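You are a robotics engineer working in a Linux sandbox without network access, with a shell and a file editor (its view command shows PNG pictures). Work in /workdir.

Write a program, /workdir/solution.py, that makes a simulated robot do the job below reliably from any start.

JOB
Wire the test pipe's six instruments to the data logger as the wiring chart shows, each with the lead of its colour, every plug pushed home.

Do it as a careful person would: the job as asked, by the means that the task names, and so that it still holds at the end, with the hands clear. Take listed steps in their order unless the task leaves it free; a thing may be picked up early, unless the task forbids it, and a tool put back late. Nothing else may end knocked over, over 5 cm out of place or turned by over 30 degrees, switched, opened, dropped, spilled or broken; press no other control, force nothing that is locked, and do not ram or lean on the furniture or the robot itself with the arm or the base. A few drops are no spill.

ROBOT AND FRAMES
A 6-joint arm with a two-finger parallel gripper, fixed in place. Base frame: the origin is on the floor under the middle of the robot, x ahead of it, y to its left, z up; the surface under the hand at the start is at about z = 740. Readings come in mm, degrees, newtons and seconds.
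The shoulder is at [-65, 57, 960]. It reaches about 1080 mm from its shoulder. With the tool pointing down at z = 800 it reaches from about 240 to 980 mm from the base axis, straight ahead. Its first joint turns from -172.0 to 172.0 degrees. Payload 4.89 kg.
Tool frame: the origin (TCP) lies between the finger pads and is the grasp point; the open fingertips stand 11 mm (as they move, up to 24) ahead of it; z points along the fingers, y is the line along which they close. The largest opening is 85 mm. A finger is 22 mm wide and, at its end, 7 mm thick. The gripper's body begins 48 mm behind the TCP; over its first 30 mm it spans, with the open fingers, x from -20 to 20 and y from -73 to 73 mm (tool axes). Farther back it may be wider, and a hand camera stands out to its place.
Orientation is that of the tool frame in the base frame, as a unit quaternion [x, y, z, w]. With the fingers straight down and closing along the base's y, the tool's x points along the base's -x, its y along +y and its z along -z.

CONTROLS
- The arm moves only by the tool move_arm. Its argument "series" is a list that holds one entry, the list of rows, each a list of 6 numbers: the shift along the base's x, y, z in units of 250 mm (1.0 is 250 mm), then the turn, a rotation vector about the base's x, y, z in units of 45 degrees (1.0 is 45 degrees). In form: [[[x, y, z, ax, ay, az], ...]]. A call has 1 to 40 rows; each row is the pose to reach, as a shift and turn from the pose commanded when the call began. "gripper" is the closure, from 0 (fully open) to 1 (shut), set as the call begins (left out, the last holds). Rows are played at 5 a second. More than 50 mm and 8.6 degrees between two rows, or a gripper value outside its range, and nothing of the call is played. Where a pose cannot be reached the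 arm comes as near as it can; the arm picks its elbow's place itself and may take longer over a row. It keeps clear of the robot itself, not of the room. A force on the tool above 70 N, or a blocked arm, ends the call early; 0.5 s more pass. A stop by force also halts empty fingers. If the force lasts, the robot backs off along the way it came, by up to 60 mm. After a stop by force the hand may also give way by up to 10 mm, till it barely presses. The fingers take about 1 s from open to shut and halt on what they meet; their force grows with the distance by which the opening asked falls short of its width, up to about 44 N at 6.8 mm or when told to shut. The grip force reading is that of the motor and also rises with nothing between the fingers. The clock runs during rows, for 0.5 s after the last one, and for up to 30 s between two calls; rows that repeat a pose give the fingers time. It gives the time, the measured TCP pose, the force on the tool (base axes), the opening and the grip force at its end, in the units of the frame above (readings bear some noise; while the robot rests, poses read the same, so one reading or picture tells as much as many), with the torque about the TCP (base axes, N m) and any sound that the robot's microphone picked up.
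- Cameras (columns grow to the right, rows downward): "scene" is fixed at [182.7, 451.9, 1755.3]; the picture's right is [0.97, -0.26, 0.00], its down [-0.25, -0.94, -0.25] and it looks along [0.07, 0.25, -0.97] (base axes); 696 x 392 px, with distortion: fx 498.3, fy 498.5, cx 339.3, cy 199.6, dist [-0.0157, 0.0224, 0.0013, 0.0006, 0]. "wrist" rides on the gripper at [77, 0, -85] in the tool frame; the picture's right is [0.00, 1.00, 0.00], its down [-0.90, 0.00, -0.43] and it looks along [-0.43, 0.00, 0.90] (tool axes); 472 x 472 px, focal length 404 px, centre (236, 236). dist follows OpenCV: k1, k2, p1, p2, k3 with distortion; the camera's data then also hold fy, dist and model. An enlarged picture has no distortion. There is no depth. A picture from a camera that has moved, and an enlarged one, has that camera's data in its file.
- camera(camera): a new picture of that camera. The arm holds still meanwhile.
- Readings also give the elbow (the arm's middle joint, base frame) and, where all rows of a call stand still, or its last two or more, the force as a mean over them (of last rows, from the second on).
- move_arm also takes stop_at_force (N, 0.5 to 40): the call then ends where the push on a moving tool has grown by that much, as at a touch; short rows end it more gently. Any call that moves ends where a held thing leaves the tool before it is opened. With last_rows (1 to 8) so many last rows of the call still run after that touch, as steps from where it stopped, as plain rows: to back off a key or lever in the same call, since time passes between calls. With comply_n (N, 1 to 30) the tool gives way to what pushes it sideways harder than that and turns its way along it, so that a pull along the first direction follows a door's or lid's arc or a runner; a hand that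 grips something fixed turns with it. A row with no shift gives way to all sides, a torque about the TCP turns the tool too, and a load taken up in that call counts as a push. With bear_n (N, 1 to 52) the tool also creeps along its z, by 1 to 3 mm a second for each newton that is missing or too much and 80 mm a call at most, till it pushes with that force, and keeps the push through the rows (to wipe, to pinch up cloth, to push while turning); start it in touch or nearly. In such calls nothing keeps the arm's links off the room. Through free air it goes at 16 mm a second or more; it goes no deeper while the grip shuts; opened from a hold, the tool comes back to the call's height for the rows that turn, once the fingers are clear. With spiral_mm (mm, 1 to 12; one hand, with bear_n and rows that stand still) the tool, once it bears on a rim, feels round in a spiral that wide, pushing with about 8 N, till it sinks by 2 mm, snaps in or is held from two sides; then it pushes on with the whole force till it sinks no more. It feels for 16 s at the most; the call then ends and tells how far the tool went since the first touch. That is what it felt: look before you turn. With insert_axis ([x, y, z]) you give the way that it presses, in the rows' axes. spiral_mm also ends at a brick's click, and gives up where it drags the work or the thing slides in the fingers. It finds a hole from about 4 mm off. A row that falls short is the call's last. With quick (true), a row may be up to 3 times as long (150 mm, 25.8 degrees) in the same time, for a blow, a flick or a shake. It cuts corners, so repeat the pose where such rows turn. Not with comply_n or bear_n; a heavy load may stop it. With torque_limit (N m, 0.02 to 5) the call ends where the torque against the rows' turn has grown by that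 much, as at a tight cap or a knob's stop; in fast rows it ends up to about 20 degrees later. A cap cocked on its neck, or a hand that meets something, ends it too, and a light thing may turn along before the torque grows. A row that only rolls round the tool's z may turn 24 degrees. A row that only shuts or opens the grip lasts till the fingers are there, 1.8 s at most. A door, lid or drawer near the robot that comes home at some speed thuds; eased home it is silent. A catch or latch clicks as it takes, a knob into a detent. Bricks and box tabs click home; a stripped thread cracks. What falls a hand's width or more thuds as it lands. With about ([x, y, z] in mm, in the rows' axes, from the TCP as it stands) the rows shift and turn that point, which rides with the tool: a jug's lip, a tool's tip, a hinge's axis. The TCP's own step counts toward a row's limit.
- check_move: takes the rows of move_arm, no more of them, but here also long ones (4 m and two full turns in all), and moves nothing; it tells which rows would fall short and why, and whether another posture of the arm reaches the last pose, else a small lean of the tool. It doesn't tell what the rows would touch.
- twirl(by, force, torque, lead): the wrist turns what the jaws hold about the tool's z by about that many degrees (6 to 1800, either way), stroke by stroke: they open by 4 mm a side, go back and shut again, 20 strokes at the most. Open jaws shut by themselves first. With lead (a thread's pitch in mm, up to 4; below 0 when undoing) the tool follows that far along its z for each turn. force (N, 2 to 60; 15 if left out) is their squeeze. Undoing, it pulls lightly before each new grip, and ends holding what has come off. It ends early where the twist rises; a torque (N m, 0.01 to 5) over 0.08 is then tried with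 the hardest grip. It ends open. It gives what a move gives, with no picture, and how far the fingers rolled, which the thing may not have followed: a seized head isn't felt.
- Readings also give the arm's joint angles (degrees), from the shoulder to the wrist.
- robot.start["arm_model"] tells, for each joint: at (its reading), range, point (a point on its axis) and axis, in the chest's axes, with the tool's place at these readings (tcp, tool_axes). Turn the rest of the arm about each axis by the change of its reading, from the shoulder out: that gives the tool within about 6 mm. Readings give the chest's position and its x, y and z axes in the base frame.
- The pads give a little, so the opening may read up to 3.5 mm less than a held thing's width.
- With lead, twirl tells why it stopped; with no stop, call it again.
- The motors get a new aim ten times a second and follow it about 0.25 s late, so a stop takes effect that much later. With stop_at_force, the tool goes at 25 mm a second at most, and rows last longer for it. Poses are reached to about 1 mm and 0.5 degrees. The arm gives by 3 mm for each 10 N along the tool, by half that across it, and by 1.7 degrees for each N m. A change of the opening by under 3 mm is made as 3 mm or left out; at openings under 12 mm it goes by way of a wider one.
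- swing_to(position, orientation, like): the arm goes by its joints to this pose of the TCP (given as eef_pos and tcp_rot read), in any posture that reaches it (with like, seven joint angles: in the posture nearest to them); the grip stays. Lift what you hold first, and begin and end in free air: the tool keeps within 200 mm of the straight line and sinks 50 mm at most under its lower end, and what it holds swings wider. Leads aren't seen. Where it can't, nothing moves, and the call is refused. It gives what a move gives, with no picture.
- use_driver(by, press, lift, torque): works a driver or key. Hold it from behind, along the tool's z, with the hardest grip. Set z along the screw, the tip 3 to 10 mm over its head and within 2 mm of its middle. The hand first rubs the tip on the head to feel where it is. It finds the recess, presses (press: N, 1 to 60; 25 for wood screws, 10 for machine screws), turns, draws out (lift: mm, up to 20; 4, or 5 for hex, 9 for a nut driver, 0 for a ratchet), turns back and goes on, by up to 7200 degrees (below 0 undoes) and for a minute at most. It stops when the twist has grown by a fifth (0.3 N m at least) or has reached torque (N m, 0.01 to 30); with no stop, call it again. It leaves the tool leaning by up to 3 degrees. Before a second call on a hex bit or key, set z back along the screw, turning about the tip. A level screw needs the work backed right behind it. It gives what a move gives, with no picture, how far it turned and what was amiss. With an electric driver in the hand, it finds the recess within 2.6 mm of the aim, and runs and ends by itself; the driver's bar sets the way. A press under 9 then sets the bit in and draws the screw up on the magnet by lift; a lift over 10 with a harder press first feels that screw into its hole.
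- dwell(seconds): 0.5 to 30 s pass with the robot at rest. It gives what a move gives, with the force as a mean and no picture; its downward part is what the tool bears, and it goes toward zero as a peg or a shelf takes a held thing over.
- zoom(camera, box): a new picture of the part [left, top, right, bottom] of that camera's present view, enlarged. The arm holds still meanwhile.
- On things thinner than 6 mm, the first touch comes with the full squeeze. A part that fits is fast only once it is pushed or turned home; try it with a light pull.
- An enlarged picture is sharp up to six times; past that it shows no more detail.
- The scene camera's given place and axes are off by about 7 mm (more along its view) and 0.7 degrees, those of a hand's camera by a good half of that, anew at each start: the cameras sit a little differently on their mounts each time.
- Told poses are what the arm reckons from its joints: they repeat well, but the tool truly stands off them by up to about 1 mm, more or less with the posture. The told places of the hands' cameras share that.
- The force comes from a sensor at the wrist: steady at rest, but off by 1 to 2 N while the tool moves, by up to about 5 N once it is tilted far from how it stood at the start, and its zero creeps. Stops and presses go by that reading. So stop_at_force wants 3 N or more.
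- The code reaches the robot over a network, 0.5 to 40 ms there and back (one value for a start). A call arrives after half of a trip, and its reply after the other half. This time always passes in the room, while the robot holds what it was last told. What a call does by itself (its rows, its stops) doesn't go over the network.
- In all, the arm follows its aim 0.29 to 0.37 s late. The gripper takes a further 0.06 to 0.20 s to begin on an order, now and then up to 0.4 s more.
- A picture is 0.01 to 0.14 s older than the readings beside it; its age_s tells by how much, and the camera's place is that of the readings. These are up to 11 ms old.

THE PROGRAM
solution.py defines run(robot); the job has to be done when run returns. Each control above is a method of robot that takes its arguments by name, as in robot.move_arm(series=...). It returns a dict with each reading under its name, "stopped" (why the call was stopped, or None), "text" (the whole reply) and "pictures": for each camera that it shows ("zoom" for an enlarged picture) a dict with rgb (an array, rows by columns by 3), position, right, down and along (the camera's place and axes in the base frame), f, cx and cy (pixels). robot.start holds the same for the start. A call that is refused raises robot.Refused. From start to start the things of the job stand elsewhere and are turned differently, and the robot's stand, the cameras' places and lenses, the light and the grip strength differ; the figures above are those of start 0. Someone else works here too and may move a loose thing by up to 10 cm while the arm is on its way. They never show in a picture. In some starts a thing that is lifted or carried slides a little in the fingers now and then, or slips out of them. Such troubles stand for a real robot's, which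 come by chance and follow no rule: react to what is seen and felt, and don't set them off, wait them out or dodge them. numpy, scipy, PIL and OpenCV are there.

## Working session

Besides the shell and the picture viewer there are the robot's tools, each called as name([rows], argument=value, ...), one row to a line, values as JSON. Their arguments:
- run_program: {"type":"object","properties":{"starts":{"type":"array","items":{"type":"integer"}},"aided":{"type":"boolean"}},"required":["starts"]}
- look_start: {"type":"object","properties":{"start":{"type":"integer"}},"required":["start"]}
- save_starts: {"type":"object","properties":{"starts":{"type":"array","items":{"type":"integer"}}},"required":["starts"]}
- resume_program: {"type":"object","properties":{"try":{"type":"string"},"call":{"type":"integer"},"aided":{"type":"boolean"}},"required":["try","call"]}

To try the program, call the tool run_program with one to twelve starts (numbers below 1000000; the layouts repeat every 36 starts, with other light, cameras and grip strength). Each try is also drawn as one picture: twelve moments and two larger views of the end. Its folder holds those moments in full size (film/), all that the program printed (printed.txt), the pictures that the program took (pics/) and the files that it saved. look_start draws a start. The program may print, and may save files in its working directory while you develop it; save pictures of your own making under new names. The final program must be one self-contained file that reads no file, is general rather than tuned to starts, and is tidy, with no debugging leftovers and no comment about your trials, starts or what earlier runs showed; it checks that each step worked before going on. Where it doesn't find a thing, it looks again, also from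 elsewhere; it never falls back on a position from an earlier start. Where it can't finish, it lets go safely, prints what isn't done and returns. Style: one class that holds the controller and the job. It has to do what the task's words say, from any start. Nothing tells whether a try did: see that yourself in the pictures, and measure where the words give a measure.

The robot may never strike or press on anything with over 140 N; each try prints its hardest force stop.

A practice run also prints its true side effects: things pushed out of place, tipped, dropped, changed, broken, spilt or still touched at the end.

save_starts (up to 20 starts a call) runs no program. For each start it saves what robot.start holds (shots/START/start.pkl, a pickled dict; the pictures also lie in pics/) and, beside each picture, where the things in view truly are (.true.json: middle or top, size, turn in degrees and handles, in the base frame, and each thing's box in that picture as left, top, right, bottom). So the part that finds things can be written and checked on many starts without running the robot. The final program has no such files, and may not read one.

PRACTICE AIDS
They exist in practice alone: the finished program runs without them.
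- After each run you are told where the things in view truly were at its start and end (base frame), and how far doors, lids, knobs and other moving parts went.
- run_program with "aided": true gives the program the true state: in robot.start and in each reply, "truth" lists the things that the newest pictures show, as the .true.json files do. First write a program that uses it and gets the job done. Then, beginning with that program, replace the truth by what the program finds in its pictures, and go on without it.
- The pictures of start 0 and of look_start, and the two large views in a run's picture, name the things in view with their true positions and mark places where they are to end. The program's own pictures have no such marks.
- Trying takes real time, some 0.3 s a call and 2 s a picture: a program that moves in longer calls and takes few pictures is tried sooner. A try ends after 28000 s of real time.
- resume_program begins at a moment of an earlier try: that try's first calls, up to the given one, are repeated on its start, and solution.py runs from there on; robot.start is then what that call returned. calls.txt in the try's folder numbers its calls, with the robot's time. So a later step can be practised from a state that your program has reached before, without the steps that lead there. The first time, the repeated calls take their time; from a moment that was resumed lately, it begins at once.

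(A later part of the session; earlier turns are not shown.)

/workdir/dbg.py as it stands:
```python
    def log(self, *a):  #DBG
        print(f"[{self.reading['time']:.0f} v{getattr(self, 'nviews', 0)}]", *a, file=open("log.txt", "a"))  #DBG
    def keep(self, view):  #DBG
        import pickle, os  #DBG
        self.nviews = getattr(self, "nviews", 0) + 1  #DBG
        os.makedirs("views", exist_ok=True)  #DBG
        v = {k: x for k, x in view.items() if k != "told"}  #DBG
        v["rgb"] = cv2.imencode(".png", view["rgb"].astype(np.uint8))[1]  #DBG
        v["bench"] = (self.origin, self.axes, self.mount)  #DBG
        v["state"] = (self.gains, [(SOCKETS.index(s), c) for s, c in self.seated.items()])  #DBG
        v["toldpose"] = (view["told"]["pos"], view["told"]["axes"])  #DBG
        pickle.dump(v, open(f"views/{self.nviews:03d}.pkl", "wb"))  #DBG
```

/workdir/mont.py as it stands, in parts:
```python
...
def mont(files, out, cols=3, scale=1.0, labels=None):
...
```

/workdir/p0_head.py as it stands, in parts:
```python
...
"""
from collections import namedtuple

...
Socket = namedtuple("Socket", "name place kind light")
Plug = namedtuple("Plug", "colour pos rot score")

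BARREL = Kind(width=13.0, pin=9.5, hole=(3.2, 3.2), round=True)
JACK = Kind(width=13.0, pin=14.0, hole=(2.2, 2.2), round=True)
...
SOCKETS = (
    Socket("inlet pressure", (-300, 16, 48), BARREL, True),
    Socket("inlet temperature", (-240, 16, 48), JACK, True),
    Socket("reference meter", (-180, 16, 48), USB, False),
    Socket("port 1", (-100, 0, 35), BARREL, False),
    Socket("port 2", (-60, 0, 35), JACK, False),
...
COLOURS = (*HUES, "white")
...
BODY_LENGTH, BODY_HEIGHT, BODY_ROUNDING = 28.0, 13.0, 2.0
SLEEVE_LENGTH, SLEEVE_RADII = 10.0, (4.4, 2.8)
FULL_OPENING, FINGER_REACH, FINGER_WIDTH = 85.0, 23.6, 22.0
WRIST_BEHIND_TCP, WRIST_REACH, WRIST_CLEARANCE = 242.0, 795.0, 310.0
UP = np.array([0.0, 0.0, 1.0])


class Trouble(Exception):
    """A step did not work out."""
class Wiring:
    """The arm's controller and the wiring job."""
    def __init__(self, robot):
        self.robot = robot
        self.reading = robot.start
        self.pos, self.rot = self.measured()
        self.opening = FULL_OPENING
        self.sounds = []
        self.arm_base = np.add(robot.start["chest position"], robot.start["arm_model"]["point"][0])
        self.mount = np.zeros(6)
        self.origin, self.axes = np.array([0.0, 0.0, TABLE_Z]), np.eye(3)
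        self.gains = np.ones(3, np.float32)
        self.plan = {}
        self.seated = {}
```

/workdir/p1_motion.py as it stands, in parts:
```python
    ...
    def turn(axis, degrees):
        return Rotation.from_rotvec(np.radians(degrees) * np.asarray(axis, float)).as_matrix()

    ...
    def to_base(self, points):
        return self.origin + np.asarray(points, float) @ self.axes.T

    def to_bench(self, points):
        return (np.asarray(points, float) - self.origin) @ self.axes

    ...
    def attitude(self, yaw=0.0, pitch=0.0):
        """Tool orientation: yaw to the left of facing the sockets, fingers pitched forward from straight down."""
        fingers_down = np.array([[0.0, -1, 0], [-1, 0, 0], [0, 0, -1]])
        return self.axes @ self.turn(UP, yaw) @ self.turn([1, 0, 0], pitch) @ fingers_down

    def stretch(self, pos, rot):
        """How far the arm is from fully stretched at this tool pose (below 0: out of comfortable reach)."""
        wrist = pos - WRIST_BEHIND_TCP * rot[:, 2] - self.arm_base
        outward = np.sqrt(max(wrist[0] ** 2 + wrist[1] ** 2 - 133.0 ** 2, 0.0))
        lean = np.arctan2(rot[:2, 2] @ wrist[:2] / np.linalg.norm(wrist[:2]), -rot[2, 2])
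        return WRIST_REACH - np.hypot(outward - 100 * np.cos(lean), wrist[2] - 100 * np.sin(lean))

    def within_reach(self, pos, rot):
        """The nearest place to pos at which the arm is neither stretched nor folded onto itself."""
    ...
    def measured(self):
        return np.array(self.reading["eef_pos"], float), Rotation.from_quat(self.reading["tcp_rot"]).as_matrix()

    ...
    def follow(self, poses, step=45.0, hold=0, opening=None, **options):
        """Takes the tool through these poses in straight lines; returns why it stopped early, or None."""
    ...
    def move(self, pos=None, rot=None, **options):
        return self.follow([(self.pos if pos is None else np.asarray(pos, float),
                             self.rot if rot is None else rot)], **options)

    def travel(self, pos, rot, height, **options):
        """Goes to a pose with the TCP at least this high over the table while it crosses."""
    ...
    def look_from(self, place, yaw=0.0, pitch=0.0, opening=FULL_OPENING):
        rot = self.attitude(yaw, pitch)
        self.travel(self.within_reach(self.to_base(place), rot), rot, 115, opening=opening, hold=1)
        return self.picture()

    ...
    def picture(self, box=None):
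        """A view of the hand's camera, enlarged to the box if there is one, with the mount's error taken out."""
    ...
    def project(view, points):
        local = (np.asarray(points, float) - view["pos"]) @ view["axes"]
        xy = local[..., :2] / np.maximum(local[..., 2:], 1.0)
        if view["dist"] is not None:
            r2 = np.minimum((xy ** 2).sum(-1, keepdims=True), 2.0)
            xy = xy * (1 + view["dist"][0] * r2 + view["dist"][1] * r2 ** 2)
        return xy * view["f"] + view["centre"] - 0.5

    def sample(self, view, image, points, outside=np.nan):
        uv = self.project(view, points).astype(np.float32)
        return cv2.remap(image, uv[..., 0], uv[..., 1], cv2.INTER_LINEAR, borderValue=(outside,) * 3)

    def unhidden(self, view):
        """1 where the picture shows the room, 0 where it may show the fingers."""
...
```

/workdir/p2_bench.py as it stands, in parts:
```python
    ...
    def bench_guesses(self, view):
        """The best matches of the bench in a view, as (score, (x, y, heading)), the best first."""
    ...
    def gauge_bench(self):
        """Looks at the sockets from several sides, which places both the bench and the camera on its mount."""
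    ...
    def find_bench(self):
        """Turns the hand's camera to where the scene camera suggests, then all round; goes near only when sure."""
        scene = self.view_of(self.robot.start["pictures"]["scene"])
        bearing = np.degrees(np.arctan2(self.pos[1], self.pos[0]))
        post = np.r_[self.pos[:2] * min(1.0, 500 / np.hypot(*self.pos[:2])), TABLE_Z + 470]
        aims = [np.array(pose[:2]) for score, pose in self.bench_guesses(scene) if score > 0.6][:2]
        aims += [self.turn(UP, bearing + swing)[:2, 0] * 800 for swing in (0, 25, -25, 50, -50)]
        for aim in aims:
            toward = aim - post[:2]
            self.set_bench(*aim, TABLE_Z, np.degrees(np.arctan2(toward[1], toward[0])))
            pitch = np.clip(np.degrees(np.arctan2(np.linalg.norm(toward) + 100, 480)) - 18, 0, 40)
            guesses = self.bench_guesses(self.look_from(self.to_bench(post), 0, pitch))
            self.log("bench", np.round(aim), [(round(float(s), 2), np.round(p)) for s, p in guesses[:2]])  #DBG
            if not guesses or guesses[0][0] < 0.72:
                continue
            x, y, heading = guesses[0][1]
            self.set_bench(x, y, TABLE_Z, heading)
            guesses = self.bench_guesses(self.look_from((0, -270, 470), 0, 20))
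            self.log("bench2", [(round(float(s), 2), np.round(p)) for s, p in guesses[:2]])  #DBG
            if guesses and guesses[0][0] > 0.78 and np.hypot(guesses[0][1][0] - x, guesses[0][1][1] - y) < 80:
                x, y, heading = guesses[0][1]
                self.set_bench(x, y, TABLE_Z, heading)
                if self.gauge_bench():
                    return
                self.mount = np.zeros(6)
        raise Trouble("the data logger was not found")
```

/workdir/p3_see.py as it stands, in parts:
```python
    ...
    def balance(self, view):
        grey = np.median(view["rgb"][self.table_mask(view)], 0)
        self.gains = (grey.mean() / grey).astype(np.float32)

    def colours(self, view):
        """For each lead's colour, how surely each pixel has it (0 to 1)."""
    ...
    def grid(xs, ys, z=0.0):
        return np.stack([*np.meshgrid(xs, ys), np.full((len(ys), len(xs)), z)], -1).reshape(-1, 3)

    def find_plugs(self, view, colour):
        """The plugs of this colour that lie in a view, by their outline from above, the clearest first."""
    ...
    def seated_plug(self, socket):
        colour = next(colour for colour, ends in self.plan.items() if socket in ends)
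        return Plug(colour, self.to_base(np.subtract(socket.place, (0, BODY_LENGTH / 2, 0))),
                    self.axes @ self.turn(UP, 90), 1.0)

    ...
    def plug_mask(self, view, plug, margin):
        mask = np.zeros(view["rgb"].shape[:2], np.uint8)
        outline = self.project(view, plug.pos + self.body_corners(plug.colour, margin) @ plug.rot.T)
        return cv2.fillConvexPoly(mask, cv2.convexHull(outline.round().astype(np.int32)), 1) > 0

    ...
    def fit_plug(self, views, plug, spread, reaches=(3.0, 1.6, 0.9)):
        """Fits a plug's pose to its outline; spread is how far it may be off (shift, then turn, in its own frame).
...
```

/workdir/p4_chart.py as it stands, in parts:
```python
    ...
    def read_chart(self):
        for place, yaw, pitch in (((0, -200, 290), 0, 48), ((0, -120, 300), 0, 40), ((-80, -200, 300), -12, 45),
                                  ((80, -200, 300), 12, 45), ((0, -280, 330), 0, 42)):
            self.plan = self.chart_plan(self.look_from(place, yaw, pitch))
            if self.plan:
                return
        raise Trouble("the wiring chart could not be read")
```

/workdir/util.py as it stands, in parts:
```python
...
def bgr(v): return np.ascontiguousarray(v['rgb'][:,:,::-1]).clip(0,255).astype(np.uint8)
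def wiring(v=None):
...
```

View /workdir/tmp/a.png

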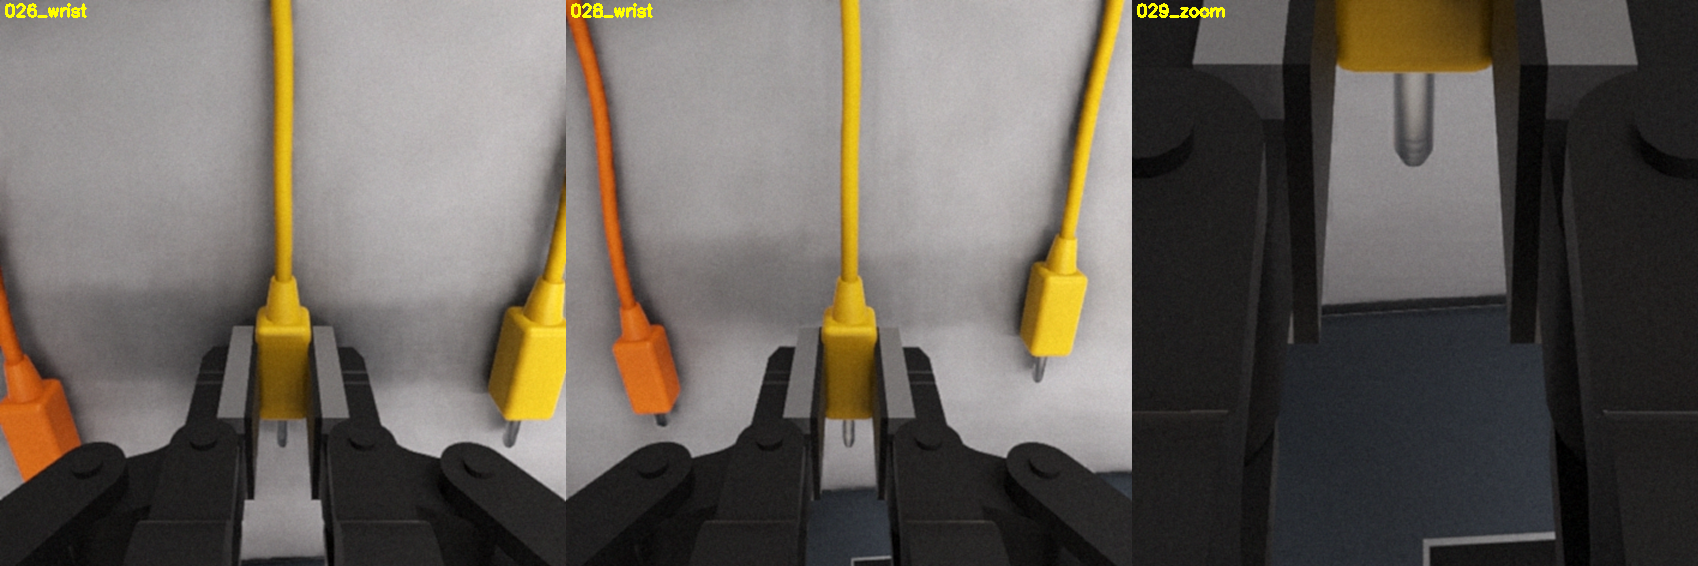

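```bash
cd /workdir && python -c "
import pickle
s=pickle.load(open('shots/0/start.pkl','rb'))
print(s.keys()); print(s['arm_model']['range'], s['arm_model']['at'])
"; sed -n 1,200p runs/006_start0/printed.txt | cut -c1-200 | tail -32; tail -5 runs/006_start0/calls.txt | cut -c1-250
```

```text
dict_keys(['stopped', 'text', 'time', 'eef_pos', 'tcp_rot', 'contact_force', 'wrist_torque', 'grip_width', 'finger_force', 'joint angles', 'elbow', 'chest position', 'chest axes', 'pictures', 'arm_model'])
[[-170.0, 170.0], [-95.0, 112.0], [0.0, 0.0], [2.0, 164.0], [-66.0, 273.0], [-170.0, 170.0], [-175.0, 175.0]] [65.39, -1.29, 0.0, 104.98, 103.7, 89.96, 65.43]
go [346.3 727.4 794.3] -> [345.2, 726.8, 795.4] [-5.3, -3.8, 1.8] 12.8 43.6 None [] 29.1
   d 7 pos [ 5.8 -0.4  1.1] F [-6.4 -1.2  2.1] [0.09, -0.05, 0.05] ['mean force'] []
go [347.7 728.8 794.3] -> [346.9, 728.4, 795.2] [-3.0, -2.7, 2.2] 12.8 43.6 None [] 30.4
   d 9 pos [ 8.2 -0.3  0.9] F [-4.1 -0.5  2.1] [0.05, -0.06, 0.01] ['mean force'] []
go [349.1 730.2 794.3] -> [347.5, 729.0, 795.4] [-5.7, -3.8, 2.7] 12.8 43.5 None [] 31.7
   d 11 pos [ 9.  -0.3  1.1] F [-6.7 -0.9  2.9] [-0.02, -0.08, 0.01] ['mean force'] []
go [350.5 731.6 794.3] -> [348.1, 729.7, 795.5] [-8.4, -6.5, 3.4] 12.8 43.9 None [] 33.0
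   d 13 pos [ 9.9 -0.4  1.2] F [-10.3  -1.1   3.5] [-0.05, 0.01, 0.02] ['mean force'] []
go [351.9 733.  794.3] -> [348.8, 730.3, 795.5] [-9.6, -10.5, 4.1] 12.8 44.0 None [] 34.2
   d 15 pos [10.9 -0.3  1.2] F [-14.2   0.2   3.8] [-0.08, 0.08, -0.02] ['mean force'] []
go [353.3 734.4 794.3] -> [351.3, 732.8, 795.2] [-7.3, -6.3, 3.3] 12.8 44.0 None [] 35.5
   d 17 pos [14.4 -0.3  0.9] F [-10.1  -0.7   3.1] [-0.05, -0.05, 0.02] ['mean force', 'heard'] ['heard: snap']
go [354.8 735.9 794.3] -> [351.8, 733.3, 795.3] [-9.8, -10.2, 4.7] 12.8 43.9 None [] 36.8
   d 19 pos [15.1 -0.3  1. ] F [-13.7   0.3   4.8] [-0.11, -0.01, 0.0] ['mean force'] []
go [356.2 737.3 794.3] -> [351.7, 733.5, 795.5] [-12.0, -14.4, 6.1] 12.8 44.0 None [] 38.1
   d 21 pos [15.2 -0.5  1.2] F [-18.5   1.8   5.9] [-0.18, -0.03, -0.02] ['mean force'] []
time: 38.1
eef_pos: [351.7, 733.5, 795.5]
tcp_rot: [-0.381, 0.925, -0.003, -0.005]
contact_force: [-12.0, -14.4, 6.1]
mean force: [-11.8, -14.3, 5.88]
wrist_torque: [-0.18, -0.03, -0.02]
grip_width: 12.8
finger_force: 44.0
joint angles: [58.5, 52.0, 0.0, 65.8, 117.1, 89.9, 13.7]
elbow: [229.1, 289.0, 1220.8]
joints allow a turn about the tool's z of: [160.0, -180.0]
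chest position: [-0.4, -0.1, 960.1]
chest axes: [[1.0, 0.0, 0.0003], [0.0, 1.0, 0.0005], [-0.0003, -0.0005, 1.0]]
go [354.  735.1 794.3] -> [351.6, 733.3, 795.4] [-7.2, -6.6, 3.2] 12.8 43.7 None [] 39.4
go [354.  735.1 794.3] -> [351.6, 733.3, 795.4] [-0.3, -0.1, 0.4] 23.5 0.1 None [] 41.3
go [354.  735.1 834.3] -> [354.3, 735.3, 834.8] [-0.4, 0.2, -0.4] 23.5 0.0 None [] 42.2
41 38.1 s zoom
42 39.4 s move_arm
43 41.3 s move_arm
44 42.2 s move_arm
45 42.2 s camera
```

```bash
cd /workdir && python - <<'EOF'
s=open('p0_head.py').read()
s=s.replace('''Plug = namedtuple("Plug", "colour pos rot score")
''','''Plug = namedtuple("Plug", "colour pos rot score")
Grip = namedtuple("Grip", "pos rot opening cost")
''')
s=s.replace('from collections import namedtuple','from collections import Counter, namedtuple')
s=s.replace('''UP = np.array([0.0, 0.0, 1.0])
''','''CARRY_HEIGHT, HOVER_HEIGHT, HARDEST_PUSH = 62.0, 90.0, 36.0
HELD_PLUG_BOX = (126, 200, 346, 420)
UP = np.array([0.0, 0.0, 1.0])
''')
s=s.replace('''        self.seated = {}
''','''        self.seated = {}
        self.loose = []
        self.setbacks = Counter()
''')
open('p0_head.py','w').write(s)
EOF
cat > p5_plan.py <<'EOF'

    # ---------------------------------------------------------------- choosing what to take, and how

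    def open_sockets(self, colour):
        return [socket for socket in self.plan[colour] if socket not in self.seated]

    def survey(self):
        """Looks over the table and notes the loose plugs; returns the views."""
        side = 1 if self.to_bench(self.pos)[0] < 0 else -1
        views = [self.look_from((side * x, -198, 368), 0, -15) for x in (-260, 0, 260)]
        self.loose = []
        for colour in self.plan:
            wanted, found = len(self.open_sockets(colour)), []
            for view in views if wanted else []:
                for plug in self.find_plugs(view, colour):
                    fit = self.fit_plug([view], plug, np.array([4, 4, 1, 2, 2, 10.0]))
                    found.append(fit._replace(score=(plug.score + fit.score) / 2))
            kept = []
            for plug in sorted(found, key=lambda plug: -plug.score):
                if plug.score > 0.6 and not any(self.overlap(plug, other) for other in kept):
                    kept.append(plug)
            self.loose += kept[:wanted]
        return views

    @staticmethod
    def overlap(plug, other):
        along, across, _ = np.abs((other.pos - plug.pos) @ plug.rot)
        return along < 24 and across < 9

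    def seen(self, views, colours, points, without=None):
        """How surely each point shows one of these colours, taken from the view that looks most steeply on it."""
        shape = np.shape(points)[:-1]
        points = np.reshape(points, (1, -1, 3))
        values, slants = [], []
        for view in views:
            key = (colours, None if without is None else without.pos.tobytes())
            if key not in view:
                image = np.max([self.colours(view)[colour] for colour in colours], 0)
                if without is not None:
                    image[self.plug_mask(view, without, 1.5)] = 0
                view[key] = np.where(self.unhidden(view) > 0, image, np.nan).astype(np.float32)
            values.append(self.sample(view, view[key], points)[0])
            ray = points[0] - view["pos"]
            slants.append(np.where(np.isnan(values[-1]), np.inf, np.hypot(*ray[:, :2].T) / np.abs(ray[:, 2])))
        return np.nan_to_num(np.take_along_axis(np.array(values), np.argmin(slants, 0)[None], 0)).reshape(shape)

    def trace(self, views, plug):
        """Follows the cord from a plug; returns points along it and the cord's heading at each."""
        point = plug.pos - plug.rot[:, 0] * (BODY_LENGTH / 2 + SLEEVE_LENGTH)
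        point[2] = self.origin[2] + 3
        heading = np.arctan2(-plug.rot[1, 0], -plug.rot[0, 0])
        others = tuple(colour for colour in COLOURS if colour != plug.colour)
        kink, bend = (a.reshape(-1, 1) for a in np.meshgrid(np.linspace(-0.5, 0.5, 11), np.linspace(-0.06, 0.06, 9)))
        points, headings = [point], [heading]
        while len(points) < 60:
            angles = heading + kink + bend * np.arange(1, 24, 2)
            arcs = point + np.cumsum(2 * np.stack([np.cos(angles), np.sin(angles), 0 * angles], -1), 1)
            own = self.seen(views, (plug.colour,), arcs)
            scores = np.maximum(own, 0.5 * self.seen(views, others, arcs)).mean(1) - 0.25 * np.abs(kink[:, 0])
            best = (scores - 1.5 * np.abs(bend[:, 0])).argmax()
            if own[best].mean() < 0.2:
                break
            point, heading = arcs[best, 2], angles[best, 2]
            points.append(point)
            headings.append(heading)
        return np.array(points), np.array(headings)

    def socket_for(self, views, plug):
        """The socket for a loose plug, so that its lead ends up without a loop."""
        sockets = self.open_sockets(plug.colour)
        if len(sockets) == 1:
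            return sockets[0]
        _, headings = self.trace(views, plug)
        turning = headings[-1] - headings[0]
        if abs(turning) < 1.5:
            mate = [other for other in self.loose if other.colour == plug.colour and other is not plug]
            turning = (mate[0].pos - plug.pos) @ self.axes[:, 0] if mate else turning
        return sockets[0] if turning > 0 else sockets[1]

    def yaw_of(self, direction):
        x, y, _ = direction @ self.axes
        return np.degrees(np.arctan2(-x, y))

    def collides(self, pos, rot, opening, plug):
        """Whether the hand, coming down to this pose, would meet the rig or a plug other than this one."""
        points = pos + np.array([(x * (12.5 if up < 36 else 22), side * (opening / 2 + share * (9 + 0.8 * max(up - 8, 0))),
                                  FINGER_REACH - up) for x in np.linspace(-1, 1, 5) for side in (-1, 1)
                                 for share in (-0.1, 0.5, 1) for up in range(0, 72, 7)]) @ rot.T
        x, y, z = self.to_bench(points).T
        hit = (np.abs(x) < 345) & (y > np.where(np.abs(x) < 146, -1, 15)) & (y < 120) & (z < 76)
        for other in self.loose + [self.seated_plug(socket) for socket in self.seated]:
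            if other.colour != plug.colour or not self.overlap(plug, other):
                along, across, up = ((points - other.pos) @ other.rot).T
                kind = self.kind(other.colour)
                radius = np.where(np.abs(along) < BODY_LENGTH / 2 + 0.5, kind.width / 2, max(kind.hole[0], 3.5))
                hit |= (along > -26) & (along < BODY_LENGTH / 2 + kind.pin) & (np.abs(across) < radius) & (up < 8)
        return hit.any()

    def grip_on(self, views, plug, point, yaw, pitch, width):
        """A grip round something of this width at a point; the cost tells how much is in the fingers' way."""
        rot, flat, opening = self.attitude(yaw, pitch), self.axes @ self.turn(UP, yaw + 90), max(width + 8, 16)
        along = np.linspace(-12, 12, 13)
        others = tuple(colour for colour in COLOURS if colour != plug.colour)
        beside = [self.grid(along, side * np.linspace(width / 2 + 2.5, opening / 2 + 8, 6)) for side in (-1, 1)]
        beside = self.seen(views, COLOURS, point + (np.array(beside) - 2 * UP) @ flat.T, plug).mean(1).max()
        over = self.seen(views, others, point + self.grid(along, np.linspace(-0.3, 0.3, 4) * width, width / 2) @ flat.T)
        height = point[2] - self.origin[2]
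        clearance = 0.8 if width < 6 else max(4.6 if beside > 0.03 else 1.5, height - 5.5)
        tip = np.r_[point[:2], self.origin[2] + clearance + FINGER_WIDTH / 2 * abs(np.sin(np.radians(pitch)))]
        pos = tip - FINGER_REACH * rot[:, 2]
        if abs(yaw) > 140 or self.stretch(pos, rot) < 0 or self.collides(pos, rot, opening, plug):
            return Grip(pos, rot, opening, np.inf)
        return Grip(pos, rot, opening, beside * (6 if width < 6 else 1.5) + 12 * max(over.mean() - 0.02, 0))

    def pitch_for(self, socket):
        """The least forward lean of the fingers with which the arm reaches a socket."""
        for pitch in range(6, 26, 2):
            rot = self.attitude(0, pitch)
            if self.stretch(self.to_base(socket.place) - 20 * rot[:, 2], rot) > 0:
                break
        return pitch

    def plugging_grip(self, views, plug, socket):
        """The best grip from which the plug can go straight into the socket."""
        least, yaw, width = self.pitch_for(socket), self.yaw_of(plug.rot[:, 0]), self.kind(plug.colour).width
        tilt = np.degrees(np.arcsin(plug.rot[2, 0]))
        grips = []
        for extra in (0, 6, 12):
            for back in (1, 4, 7):
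                pitch = np.clip(least + extra + tilt, -5, 28)
                grip = self.grip_on(views, plug, plug.pos - back * plug.rot[:, 0], yaw, pitch, width)
                grips.append(grip._replace(cost=grip.cost + 0.01 * (back + extra) + (abs(tilt) > 14)))
        return min(grips, key=lambda grip: grip.cost)

    def choose(self, views):
        """The next plug and its socket: a started lead first, a clear plug first, the lead pulled open, not shut."""
        options = []
        for plug in self.loose:
            socket = self.socket_for(views, plug)
            cost = min(self.plugging_grip(views, plug, socket).cost, 2.0) + 3 * max(0.85 - plug.score, 0)
            if len(self.open_sockets(plug.colour)) == 2:
                outward = (socket.place[0] - self.to_bench(plug.pos)[0]) * (1 if socket == self.plan[plug.colour][1] else -1)
                cost += 2.2 - np.clip(outward, -150, 70) / 300
            options.append((cost + 0.5 * self.setbacks[plug.colour], len(options), plug, socket))
        self.log("options", " ".join(f"{p.colour[0]}({self.to_bench(p.pos)[0]:.0f},{self.to_bench(p.pos)[1]:.0f},{self.yaw_of(p.rot[:,0]):.0f}|{p.score:.2f})>{s.place[0]}:{c:.2f}" for c, _, p, s in sorted(options)))  #DBG
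        if not options:
            raise Trouble("no loose plug is in sight")
        return min(options)[2:]
EOF
cat > p6_act.py <<'EOF'

    # ---------------------------------------------------------------- handling plugs

    def inspect(self, plug, pitch):
        """Looks at a plug from beside and from straight over it; returns its pose and the two views."""
        yaw = self.yaw_of(plug.rot[:, 0])
        yaw = yaw if abs(yaw) < 140 else yaw - np.copysign(180, yaw)
        rot, flat = self.attitude(yaw, pitch), self.axes @ self.turn(UP, yaw + 90)
        side = 55 if flat[:, 1] @ (self.arm_base - plug.pos) > 0 else -55
        place = self.to_bench(plug.pos + flat @ [10 - pitch * 1.5, side, 0])
        views = [self.look_from((*place[:2], 135), yaw, pitch, 40)]
        found = [other for other in self.find_plugs(views[0], plug.colour) if np.linalg.norm(other.pos - plug.pos) < 15]
        plug = self.fit_plug(views, found[0] if found else plug, np.array([4, 4, 1, 2, 2, 10.0]))
        if plug.score < 0.35:
            raise Trouble(f"the {plug.colour} plug is no longer where it was")
        place = self.to_bench(plug.pos - flat[:, 0] * pitch * 1.2)
        self.travel(self.within_reach(self.to_base((*place[:2], HOVER_HEIGHT + 4)), rot), rot, HOVER_HEIGHT, hold=1)
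        views.append(self.picture())
        plug = self.fit_plug(views, plug, np.array([4, 4, 4, 8, 8, 10.0]))
        self.log("inspect", plug.colour, self.to_bench(plug.pos).round(1), Rotation.from_matrix(self.axes.T @ plug.rot).as_euler("ZYX", degrees=True).round(1), round(plug.score, 2))  #DBG
        if plug.score < 0.35:
            raise Trouble(f"the {plug.colour} plug is no longer where it was")
        return plug, views

    def grasp(self, grip):
        """Goes down on a grip and shuts the fingers; returns their width."""
        self.travel(grip.pos + 55 * UP, grip.rot, HOVER_HEIGHT - 10, opening=grip.opening, hold=1)
        if self.move(grip.pos, step=5, hold=1, stop_at_force=7) and self.pos[2] > grip.pos[2] + 3:
            raise Trouble("the fingers met something on the way down")
        force = self.force().round(1)  #DBG
        self.move(opening=0)
        self.log("grasp", self.to_bench(grip.pos).round(1), round(grip.cost, 2), force, self.force().round(1), self.reading["grip_width"], self.reading["finger_force"])  #DBG
        return self.reading["grip_width"]

    def let_go(self, opening=None):
        """Opens the fingers a little and lifts the hand straight up."""
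        self.pos, self.rot = self.measured()
        self.move(opening=opening or max(self.reading["grip_width"] + 9, 16, min(self.opening, 25)))
        self.move(np.r_[self.pos[:2], max(self.pos[2], self.origin[2] + HOVER_HEIGHT + 15)], step=15)

    def in_hand(self, plug):
        """A plug's pose in the tool's frame, given that the pads centre and square it."""
        pos, rot = self.measured()
        ahead = plug.rot[:, 0] @ rot * [1, 0, 1]
        ahead /= np.linalg.norm(ahead)
        across = np.array([0, np.sign(plug.rot[:, 1] @ rot[:, 1]), 0])
        return plug._replace(pos=(plug.pos - pos) @ rot * [1, 0, 1],
                             rot=np.array([ahead, across, np.cross(ahead, across)]).T)

    def in_room(self, held):
        pos, rot = self.measured()
        return held._replace(pos=pos + rot @ held.pos, rot=rot @ held.rot)

    def look_at_held(self, held, spread):
        """Measures how the plug sits in the fingers now."""
        view = self.picture(HELD_PLUG_BOX)
        plug = self.fit_plug([view], self.in_room(held), np.array(spread, float), (4.0, 2.0, 1.0))
        pos, rot = self.measured()
        self.log("held", ((plug.pos - self.in_room(held).pos) @ plug.rot).round(2), Rotation.from_matrix(self.in_room(held).rot.T @ plug.rot).as_rotvec(degrees=True).round(1), round(plug.score, 2), ((plug.pos - pos) @ rot).round(1))  #DBG
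        return self.in_hand(plug)._replace(pos=(plug.pos - pos) @ rot)

    def tool_pose(self, held, place, yaw=0.0):
        """The tool pose that puts the held plug level at this place of the bench."""
        rot = self.axes @ self.turn(UP, yaw + 90) @ held.rot.T
        return self.to_base(place) - rot @ held.pos, rot

    def before_socket(self, held, socket, gap, aside=(0, 0)):
        """The tool pose that leaves this gap between the plug's body and the socket's face."""
        return self.tool_pose(held, np.add(socket.place, (aside[0], -BODY_LENGTH / 2 - gap, aside[1])))

    def gap(self, held, socket):
        return socket.place[1] - BODY_LENGTH / 2 - self.to_bench(self.in_room(held).pos)[1]

    def carry(self, held, socket):
        """Lifts the held plug over the others and brings it just before its socket."""
        start = self.to_bench(self.in_room(held).pos)
        lifted = self.pos + UP * (CARRY_HEIGHT - start[2])
        arrival, rot = self.before_socket(held, socket, socket.kind.pin + 7)
        poses = [(lifted, self.rot), (lifted + self.axes[:, 1] * min(-55 - start[1], 0), self.rot),
                 self.tool_pose(held, (socket.place[0], -55, CARRY_HEIGHT)),
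                 (arrival + UP * (CARRY_HEIGHT - socket.place[2]), rot), (arrival, rot)]
        stopped = self.follow(poses, step=20, hold=2)
        self.log("carried", self.force().round(1), self.reading["grip_width"])  #DBG
        if stopped or self.reading["grip_width"] < self.kind(held.colour).width - 3.5:
            raise Trouble(f"the {held.colour} plug did not arrive ({stopped})")

    def enter(self, held, socket, aside):
        """Feeds the pin to the socket; returns whether it went in."""
        pin = socket.kind.pin
        self.move(*self.before_socket(held, socket, pin + 3, aside), step=5, hold=1)
        self.move(*self.before_socket(held, socket, pin - 7, aside), step=2, hold=2, stop_at_force=12)
        self.log("enter", aside, round(pin - self.gap(held, socket), 1), (self.to_bench(self.in_room(held).pos) - socket.place).round(1)[::2], (self.force() @ self.axes).round(1))  #DBG
        return self.gap(held, socket) < pin - 3

    def push_home(self, held, socket):
        """Pushes the entered plug on, yielding sideways, till it snaps in or the force is used up."""
        self.sounds.clear()
        for beyond in (1, 5, 9, 13, 17):
            aside = (self.to_bench(self.in_room(held).pos) - socket.place)[::2]
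            self.move(*self.before_socket(held, socket, -beyond, aside), step=2, hold=2)
            self.log("push", beyond, round(self.gap(held, socket), 1), aside.round(1), (self.force() @ self.axes).round(1), self.sounds[-1])  #DBG
            snapped, push = any("snap" in sound for sound in self.sounds), -self.force() @ self.axes[:, 1]
            if (snapped and push > 8) or push > HARDEST_PUSH - 8:
                break
        return snapped

    def plug_in(self, held, socket):
        self.carry(held, socket)
        held = self.look_at_held(held, (0.7, 0.5, 1.5, 0.5, 4, 1))
        for aside in ((0, 0), (0, 2.5), (0, -2.5), (2.5, 0), (-2.5, 0), (0, 5), (0, -5)):
            if self.enter(held, socket, aside):
                if self.push_home(held, socket):
                    self.picture(HELD_PLUG_BOX)  #DBG
                    self.seated[socket] = held.colour
                    self.let_go()
                    return
            self.picture(HELD_PLUG_BOX)  #DBG
            self.move(self.measured()[0] - self.axes[:, 1] * (socket.kind.pin + 3 - self.gap(held, socket)), step=5)
        raise Trouble(f"the {held.colour} plug does not go into {socket.name}")

    def wire_next(self):
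        views = self.survey()
        plug, socket = self.choose(views)
        self.setbacks[plug.colour] += 1
        plug, close = self.inspect(plug, self.pitch_for(socket))
        grip = self.plugging_grip(close, plug, socket)
        if grip.cost > 1.0:
            raise Trouble(f"blocked {grip.cost}")
        if abs(self.grasp(grip) - (self.kind(plug.colour).width - 0.3)) > 1.0:
            raise Trouble(f"the {plug.colour} plug is not squarely between the fingers")
        self.plug_in(self.in_hand(plug), socket)
        self.setbacks[plug.colour] = 0

    def work(self):
        self.find_bench()
        self.read_chart()
        for _ in range(16):
            if len(self.seated) == len(SOCKETS):
                break
            try:
                self.wire_next()
            except Trouble as trouble:
                self.log("TROUBLE", trouble)  #DBG
                self.let_go()
        self.survey()
        print("seated", len(self.seated))
EOF
cat > run_main.py <<'EOF'


def run(robot):
    Wiring(robot).work()
EOF
python - <<'EOF'
s=open('/workdir/p2_bench.py').read()
s=s.replace('''            guesses = self.bench_guesses(self.look_from((0, -270, 470), 0, 20))
''','''            view = self.look_from((0, -270, 470), 0, 20)
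            guesses = self.bench_guesses(view)
''')
s=s.replace('''                if self.gauge_bench():
                    return
''','''                if self.gauge_bench():
                    self.balance(view)
                    return
''')
open('/workdir/p2_bench.py','w').write(s)
EOF
cat > build.sh <<'EOF'
#!/bin/bash
cd /workdir
cat p0_head.py p1_motion.py p2_bench.py p3_see.py p4_chart.py p5_plan.py p6_act.py dbg.py ${1:-run_main.py} > solution.py
python -m pyflakes solution.py 2>/dev/null || python -c "import solution"
EOF
chmod +x build.sh; ./build.sh
cat > t_plan.py <<'EOF'
from util import *
from mont import mont
import time
ims=[]
for run in ('009_start34','009_start18','009_start22'):
    vs=[view('runs/'+run,n) for n in (10,11,12)]; w=wiring(vs[0]); w.balance(vs[1])
    it=iter(vs); w.look_from=lambda *a:next(it); t=time.time()
    views=w.survey(); t1=time.time(); p,s=w.choose(views); print(t1-t,time.time()-t1)
    for v in vs:
        im=bgr(v)
        for p in w.loose:
            pts,h=w.trace(vs,p)
            cv2.polylines(im,[w.project(v,pts).round().astype(np.int32)],False,(255,0,255),1)
        ims.append(im)
mont(ims,'tmp/a.png',3)
EOF
python t_plan.py
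```

```text
options r(-299,-58,34|0.98)>-100:1.98 y(-73,-96,35|0.99)>-240:1.98 b(-132,-152,-12|0.99)>20:1.98 g(327,-52,5|0.95)>-20:1.98 o(86,-101,20|0.99)>240:1.98 w(166,-97,-48|0.99)>300:1.98 w(132,-90,-9|0.96)>100:2.11 b(-176,-115,-20|0.99)>-180:2.20 y(-20,-60,35|0.99)>-60:2.34 r(-356,-89,33|0.98)>-300:2.40 g(391,-47,6|0.95)>180:2.71 o(27,-113,19|0.95)>60:3.11
1.4958548545837402 0.3124377727508545
options y(-86,-50,-3|0.99)>-240:1.98 g(304,-99,-23|0.98)>-20:1.98 o(86,-97,24|0.99)>240:1.98 w(195,-89,16|0.97)>300:1.98 b(-70,-156,4|0.98)>20:1.98 r(-202,-16,-31|0.98)>-300:2.04 r(-147,-50,-32|0.98)>-100:2.05 b(-135,-160,2|0.99)>-180:2.06 w(133,-107,16|0.96)>100:2.10 o(27,-123,23|0.99)>60:2.32 y(-22,-56,-5|0.99)>-60:2.34 g(363,-123,-23|0.98)>180:2.71
1.4196412563323975 0.31967687606811523
options r(-299,-52,-33|0.99)>-100:1.98 y(-66,-112,-11|0.98)>-240:1.98 b(-152,-147,-18|0.98)>20:1.98 g(264,-36,5|0.96)>-20:1.98 o(60,-56,-16|0.99)>240:1.98 w(212,-78,13|0.97)>300:1.98 w(150,-91,12|0.97)>100:2.04 b(-213,-128,-17|0.98)>-180:2.32 r(-352,-17,-34|0.99)>-300:2.38 y(-4,-125,-12|0.99)>-60:2.40 o(-2,-39,-14|0.98)>60:2.42 g(327,-29,5|0.96)>180:2.70
1.318622350692749 0.33373546600341797
```

run_program(starts=[0,34,18])

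```text
start 0: the program ran to its end; ended at 443 s after 323 calls; force stops 0; side effects: none; picture: runs/010_start0/film.png
truly, at the start (base frame, mm): red lead middle [7.0, 696.0, 743.0]; red plug middle [61.0, 793.0, 746.0], turned -46.0 degrees; red plug middle [105.0, 747.0, 746.0], turned -46.0 degrees; yellow lead middle [229.0, 610.0, 743.0]; yellow plug middle [291.0, 704.0, 746.0], turned -50.0 degrees; yellow plug middle [332.0, 655.0, 746.0], turned -50.0 degrees; blue lead middle [111.0, 697.0, 743.0]; blue plug middle [199.0, 774.0, 746.0], turned -76.0 degrees; blue plug middle [214.0, 712.0, 746.0], turned -76.0 degrees; green lead middle [406.0, 358.0, 743.0]; green plug middle [491.0, 431.0, 746.0], turned -66.0 degrees; green plug middle [518.0, 373.0, 746.0], turned -66.0 degrees; orange lead middle [333.0, 526.0, 743.0]; orange plug middle [391.0, 618.0, 746.0], turned -46.0 degrees; orange plug middle [436.0, 572.0, 746.0], turned -46.0 degrees; white lead middle [320.0, 425.0, 743.0]
truly, at the end (base frame, mm): red lead middle [189.0, 772.0, 768.0]; red plug middle [191.0, 913.0, 789.0], turned -45.0 degrees; red plug middle [322.0, 761.0, 776.0], turned -45.0 degrees; yellow lead middle [256.0, 722.0, 766.0]; yellow plug middle [236.0, 871.0, 789.0], turned -44.0 degrees; yellow plug middle [352.0, 734.0, 776.0], turned -44.0 degrees; blue lead middle [272.0, 692.0, 764.0]; blue plug middle [277.0, 829.0, 789.0], turned -45.0 degrees; blue plug middle [408.0, 677.0, 776.0], turned -45.0 degrees; green lead middle [405.0, 562.0, 767.0]; green plug middle [380.0, 705.0, 776.0], turned -44.0 degrees; green plug middle [532.0, 574.0, 789.0], turned -45.0 degrees; orange lead middle [429.0, 532.0, 758.0]; orange plug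 middle [410.0, 663.0, 746.0], turned -16.0 degrees; orange plug middle [572.0, 530.0, 788.0], turned -46.0 degrees; white lead middle [486.0, 420.0, 755.0]
seated 10

start 34: the program crashed; ended at 89 s after 65 calls; force stops 0; side effects: none; picture: runs/010_start34/film.png
truly, at the start (base frame, mm): red lead middle [567.0, 382.0, 743.0]; red plug middle [641.0, 467.0, 746.0], turned -58.0 degrees; red plug middle [672.0, 410.0, 746.0], turned -56.0 degrees; yellow lead middle [560.0, 107.0, 743.0]; yellow plug middle [637.0, 185.0, 746.0], turned -56.0 degrees; yellow plug middle [673.0, 132.0, 746.0], turned -56.0 degrees; blue lead middle [498.0, 300.0, 743.0]; blue plug middle [617.0, 287.0, 746.0], turned -110.0 degrees; blue plug middle [581.0, 243.0, 746.0], turned -101.0 degrees; green lead middle [575.0, -257.0, 743.0]; green plug middle [680.0, -216.0, 746.0], turned -85.0 degrees; green plug middle [686.0, -280.0, 746.0], turned -85.0 degrees; orange lead middle [523.0, 19.0, 743.0]; orange plug middle [618.0, 83.0, 746.0], turned -71.0 degrees; orange plug middle [630.0, 25.0, 746.0], turned -69.0 degrees; white lead middle [550.0, 12.0, 747.0]
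truly, at the end (base frame, mm): red lead middle [629.0, 313.0, 765.0]; red plug middle [729.0, 410.0, 789.0], turned -90.0 degrees; red plug middle [716.0, 210.0, 776.0], turned -90.0 degrees; yellow lead middle [560.0, 107.0, 743.0]; yellow plug middle [637.0, 185.0, 746.0], turned -56.0 degrees; yellow plug middle [673.0, 132.0, 746.0], turned -56.0 degrees; blue lead middle [498.0, 300.0, 743.0]; blue plug middle [617.0, 287.0, 746.0], turned -110.0 degrees; blue plug middle [581.0, 242.0, 746.0], turned -101.0 degrees; green lead middle [575.0, -257.0, 743.0]; green plug middle [680.0, -216.0, 746.0], turned -85.0 degrees; green plug middle [686.0, -280.0, 746.0], turned -85.0 degrees; orange lead middle [523.0, 19.0, 743.0]; orange plug middle [618.0, 83.0, 746.0], turned -71.0 degrees; orange plug middle [630.0, 25.0, 746.0], turned -69.0 degrees; white lead middle [550.0, 12.0, 747.0]
Traceback (most recent call last):
  File "solution.py", line 901, in work
    self.wire_next()
    ~~~~~~~~~~~~~~^^
  File "solution.py", line 882, in wire_next
    views = self.survey()
  File "solution.py", line 622, in survey
    views = [self.look_from((side * x, -198, 368), 0, -15) for x in (-260, 0, 260)]
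             ~~~~~~~~~~~~~~^^^^^^^^^^^^^^^^^^^^^^^^^^^^^^^
  File "solution.py", line 172, in look_from
    self.travel(self.within_reach(self.to_base(place), rot), rot, 115, opening=opening, hold=1)
    ~~~~~~~~~~~^^^^^^^^^^^^^^^^^^^^^^^^^^^^^^^^^^^^^^^^^^^^^^^^^^^^^^^^^^^^^^^^^^^^^^^^^^^^^^^^
  File "solution.py", line 168, in travel
    raise Trouble(f"the arm was held up ({stopped})")
<run_path>.Trouble: the arm was held up (it fell short)

During handling of the above exception, another exception occurred:

Traceback (most recent call last):
  File "solution.py", line 922, in run
    Wiring(robot).work()
    ~~~~~~~~~~~~~~~~~~^^
  File "solution.py", line 904, in work
    self.let_go()
    ~~~~~~~~~~~^^
  File "solution.py", line 798, in let_go
    self.move(opening=opening or max(self.reading["grip_width"] + 9, 16, min(self.opening, 25)))
    ~~~~~~~~~^^^^^^^^^^^^^^^^^^^^^^^^^^^^^^^^^^^^^^^^^^^^^^^^^^^^^^^^^^^^^^^^^^^^^^^^^^^^^^^^^^^
  File "solution.py", line 154, in move
    return self.follow([(self.pos if pos is None else np.asarray(pos, float),
           ~~~~~~~~~~~^^^^^^^^^^^^^^^^^^^^^^^^^^^^^^^^^^^^^^^^^^^^^^^^^^^^^^^
  File "solution.py", line 139, in follow
    self.reading = self.robot.move_arm(series=[series], **options)
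                   ~~~~~~~~~~~~~~~~~~~^^^^^^^^^^^^^^^^^^^^^^^^^^^^
Refused: -0.10352941176470587 is not a number from 0 to 1

start 18: the program crashed; ended at 317 s after 227 calls; force stops 0; side effects: none; picture: runs/010_start18/film.png
truly, at the start (base frame, mm): red lead middle [223.0, 776.0, 743.0]; red plug middle [319.0, 831.0, 746.0], turned -77.0 degrees; red plug middle [334.0, 769.0, 746.0], turned -77.0 degrees; yellow lead middle [317.0, 631.0, 743.0]; yellow plug middle [379.0, 726.0, 746.0], turned -49.0 degrees; yellow plug middle [420.0, 678.0, 746.0], turned -50.0 degrees; blue lead middle [219.0, 582.0, 744.0]; blue plug middle [267.0, 685.0, 746.0], turned -43.0 degrees; blue plug middle [315.0, 642.0, 747.0], turned -42.0 degrees; green lead middle [533.0, 345.0, 743.0]; green plug middle [621.0, 416.0, 746.0], turned -68.0 degrees; green plug middle [645.0, 357.0, 746.0], turned -68.0 degrees; orange lead middle [397.0, 483.0, 743.0]; orange plug middle [406.0, 594.0, 746.0], turned -21.0 degrees; orange plug middle [466.0, 571.0, 746.0], turned -21.0 degrees; white lead middle [469.0, 421.0, 743.0]
truly, at the end (base frame, mm): red lead middle [280.0, 727.0, 754.0]; red plug middle [319.0, 837.0, 746.0], turned -48.0 degrees; red plug middle [393.0, 760.0, 777.0], turned -45.0 degrees; yellow lead middle [283.0, 709.0, 746.0]; yellow plug middle [301.0, 848.0, 747.0], turned -20.0 degrees; yellow plug middle [420.0, 682.0, 746.0], turned -85.0 degrees; blue lead middle [220.0, 602.0, 743.0]; blue plug middle [266.0, 697.0, 746.0], turned -44.0 degrees; blue plug middle [293.0, 685.0, 747.0], turned -26.0 degrees; green lead middle [522.0, 571.0, 793.0]; green plug middle [450.0, 697.0, 777.0], turned -29.0 degrees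; green plug middle [602.0, 573.0, 789.0], turned -44.0 degrees; orange lead middle [504.0, 522.0, 768.0]; orange plug middle [503.0, 645.0, 777.0], turned -46.0 degrees; orange plug middle [643.0, 531.0, 789.0], turned -48.0 degrees; white lead middle [453.0, 521.0, 750.0]
Traceback (most recent call last):
  File "solution.py", line 901, in work
    self.wire_next()
    ~~~~~~~~~~~~~~^^
  File "solution.py", line 882, in wire_next
    views = self.survey()
  File "solution.py", line 622, in survey
    views = [self.look_from((side * x, -198, 368), 0, -15) for x in (-260, 0, 260)]
             ~~~~~~~~~~~~~~^^^^^^^^^^^^^^^^^^^^^^^^^^^^^^^
  File "solution.py", line 172, in look_from
    self.travel(self.within_reach(self.to_base(place), rot), rot, 115, opening=opening, hold=1)
    ~~~~~~~~~~~^^^^^^^^^^^^^^^^^^^^^^^^^^^^^^^^^^^^^^^^^^^^^^^^^^^^^^^^^^^^^^^^^^^^^^^^^^^^^^^^
  File "solution.py", line 168, in travel
    raise Trouble(f"the arm was held up ({stopped})")
<run_path>.Trouble: the arm was held up (it fell short)

During handling of the above exception, another exception occurred:

Traceback (most recent call last):
  File "solution.py", line 922, in run
    Wiring(robot).work()
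    ~~~~~~~~~~~~~~~~~~^^
  File "solution.py", line 904, in work
    self.let_go()
    ~~~~~~~~~~~^^
  File "solution.py", line 798, in let_go
    self.move(opening=opening or max(self.reading["grip_width"] + 9, 16, min(self.opening, 25)))
    ~~~~~~~~~^^^^^^^^^^^^^^^^^^^^^^^^^^^^^^^^^^^^^^^^^^^^^^^^^^^^^^^^^^^^^^^^^^^^^^^^^^^^^^^^^^^
  File "solution.py", line 154, in move
    return self.follow([(self.pos if pos is None else np.asarray(pos, float),
           ~~~~~~~~~~~^^^^^^^^^^^^^^^^^^^^^^^^^^^^^^^^^^^^^^^^^^^^^^^^^^^^^^^
  File "solution.py", line 139, in follow
    self.reading = self.robot.move_arm(series=[series], **options)
                   ~~~~~~~~~~~~~~~~~~~^^^^^^^^^^^^^^^^^^^^^^^^^^^^
Refused: -0.10235294117647054 is not a number from 0 to 1
```

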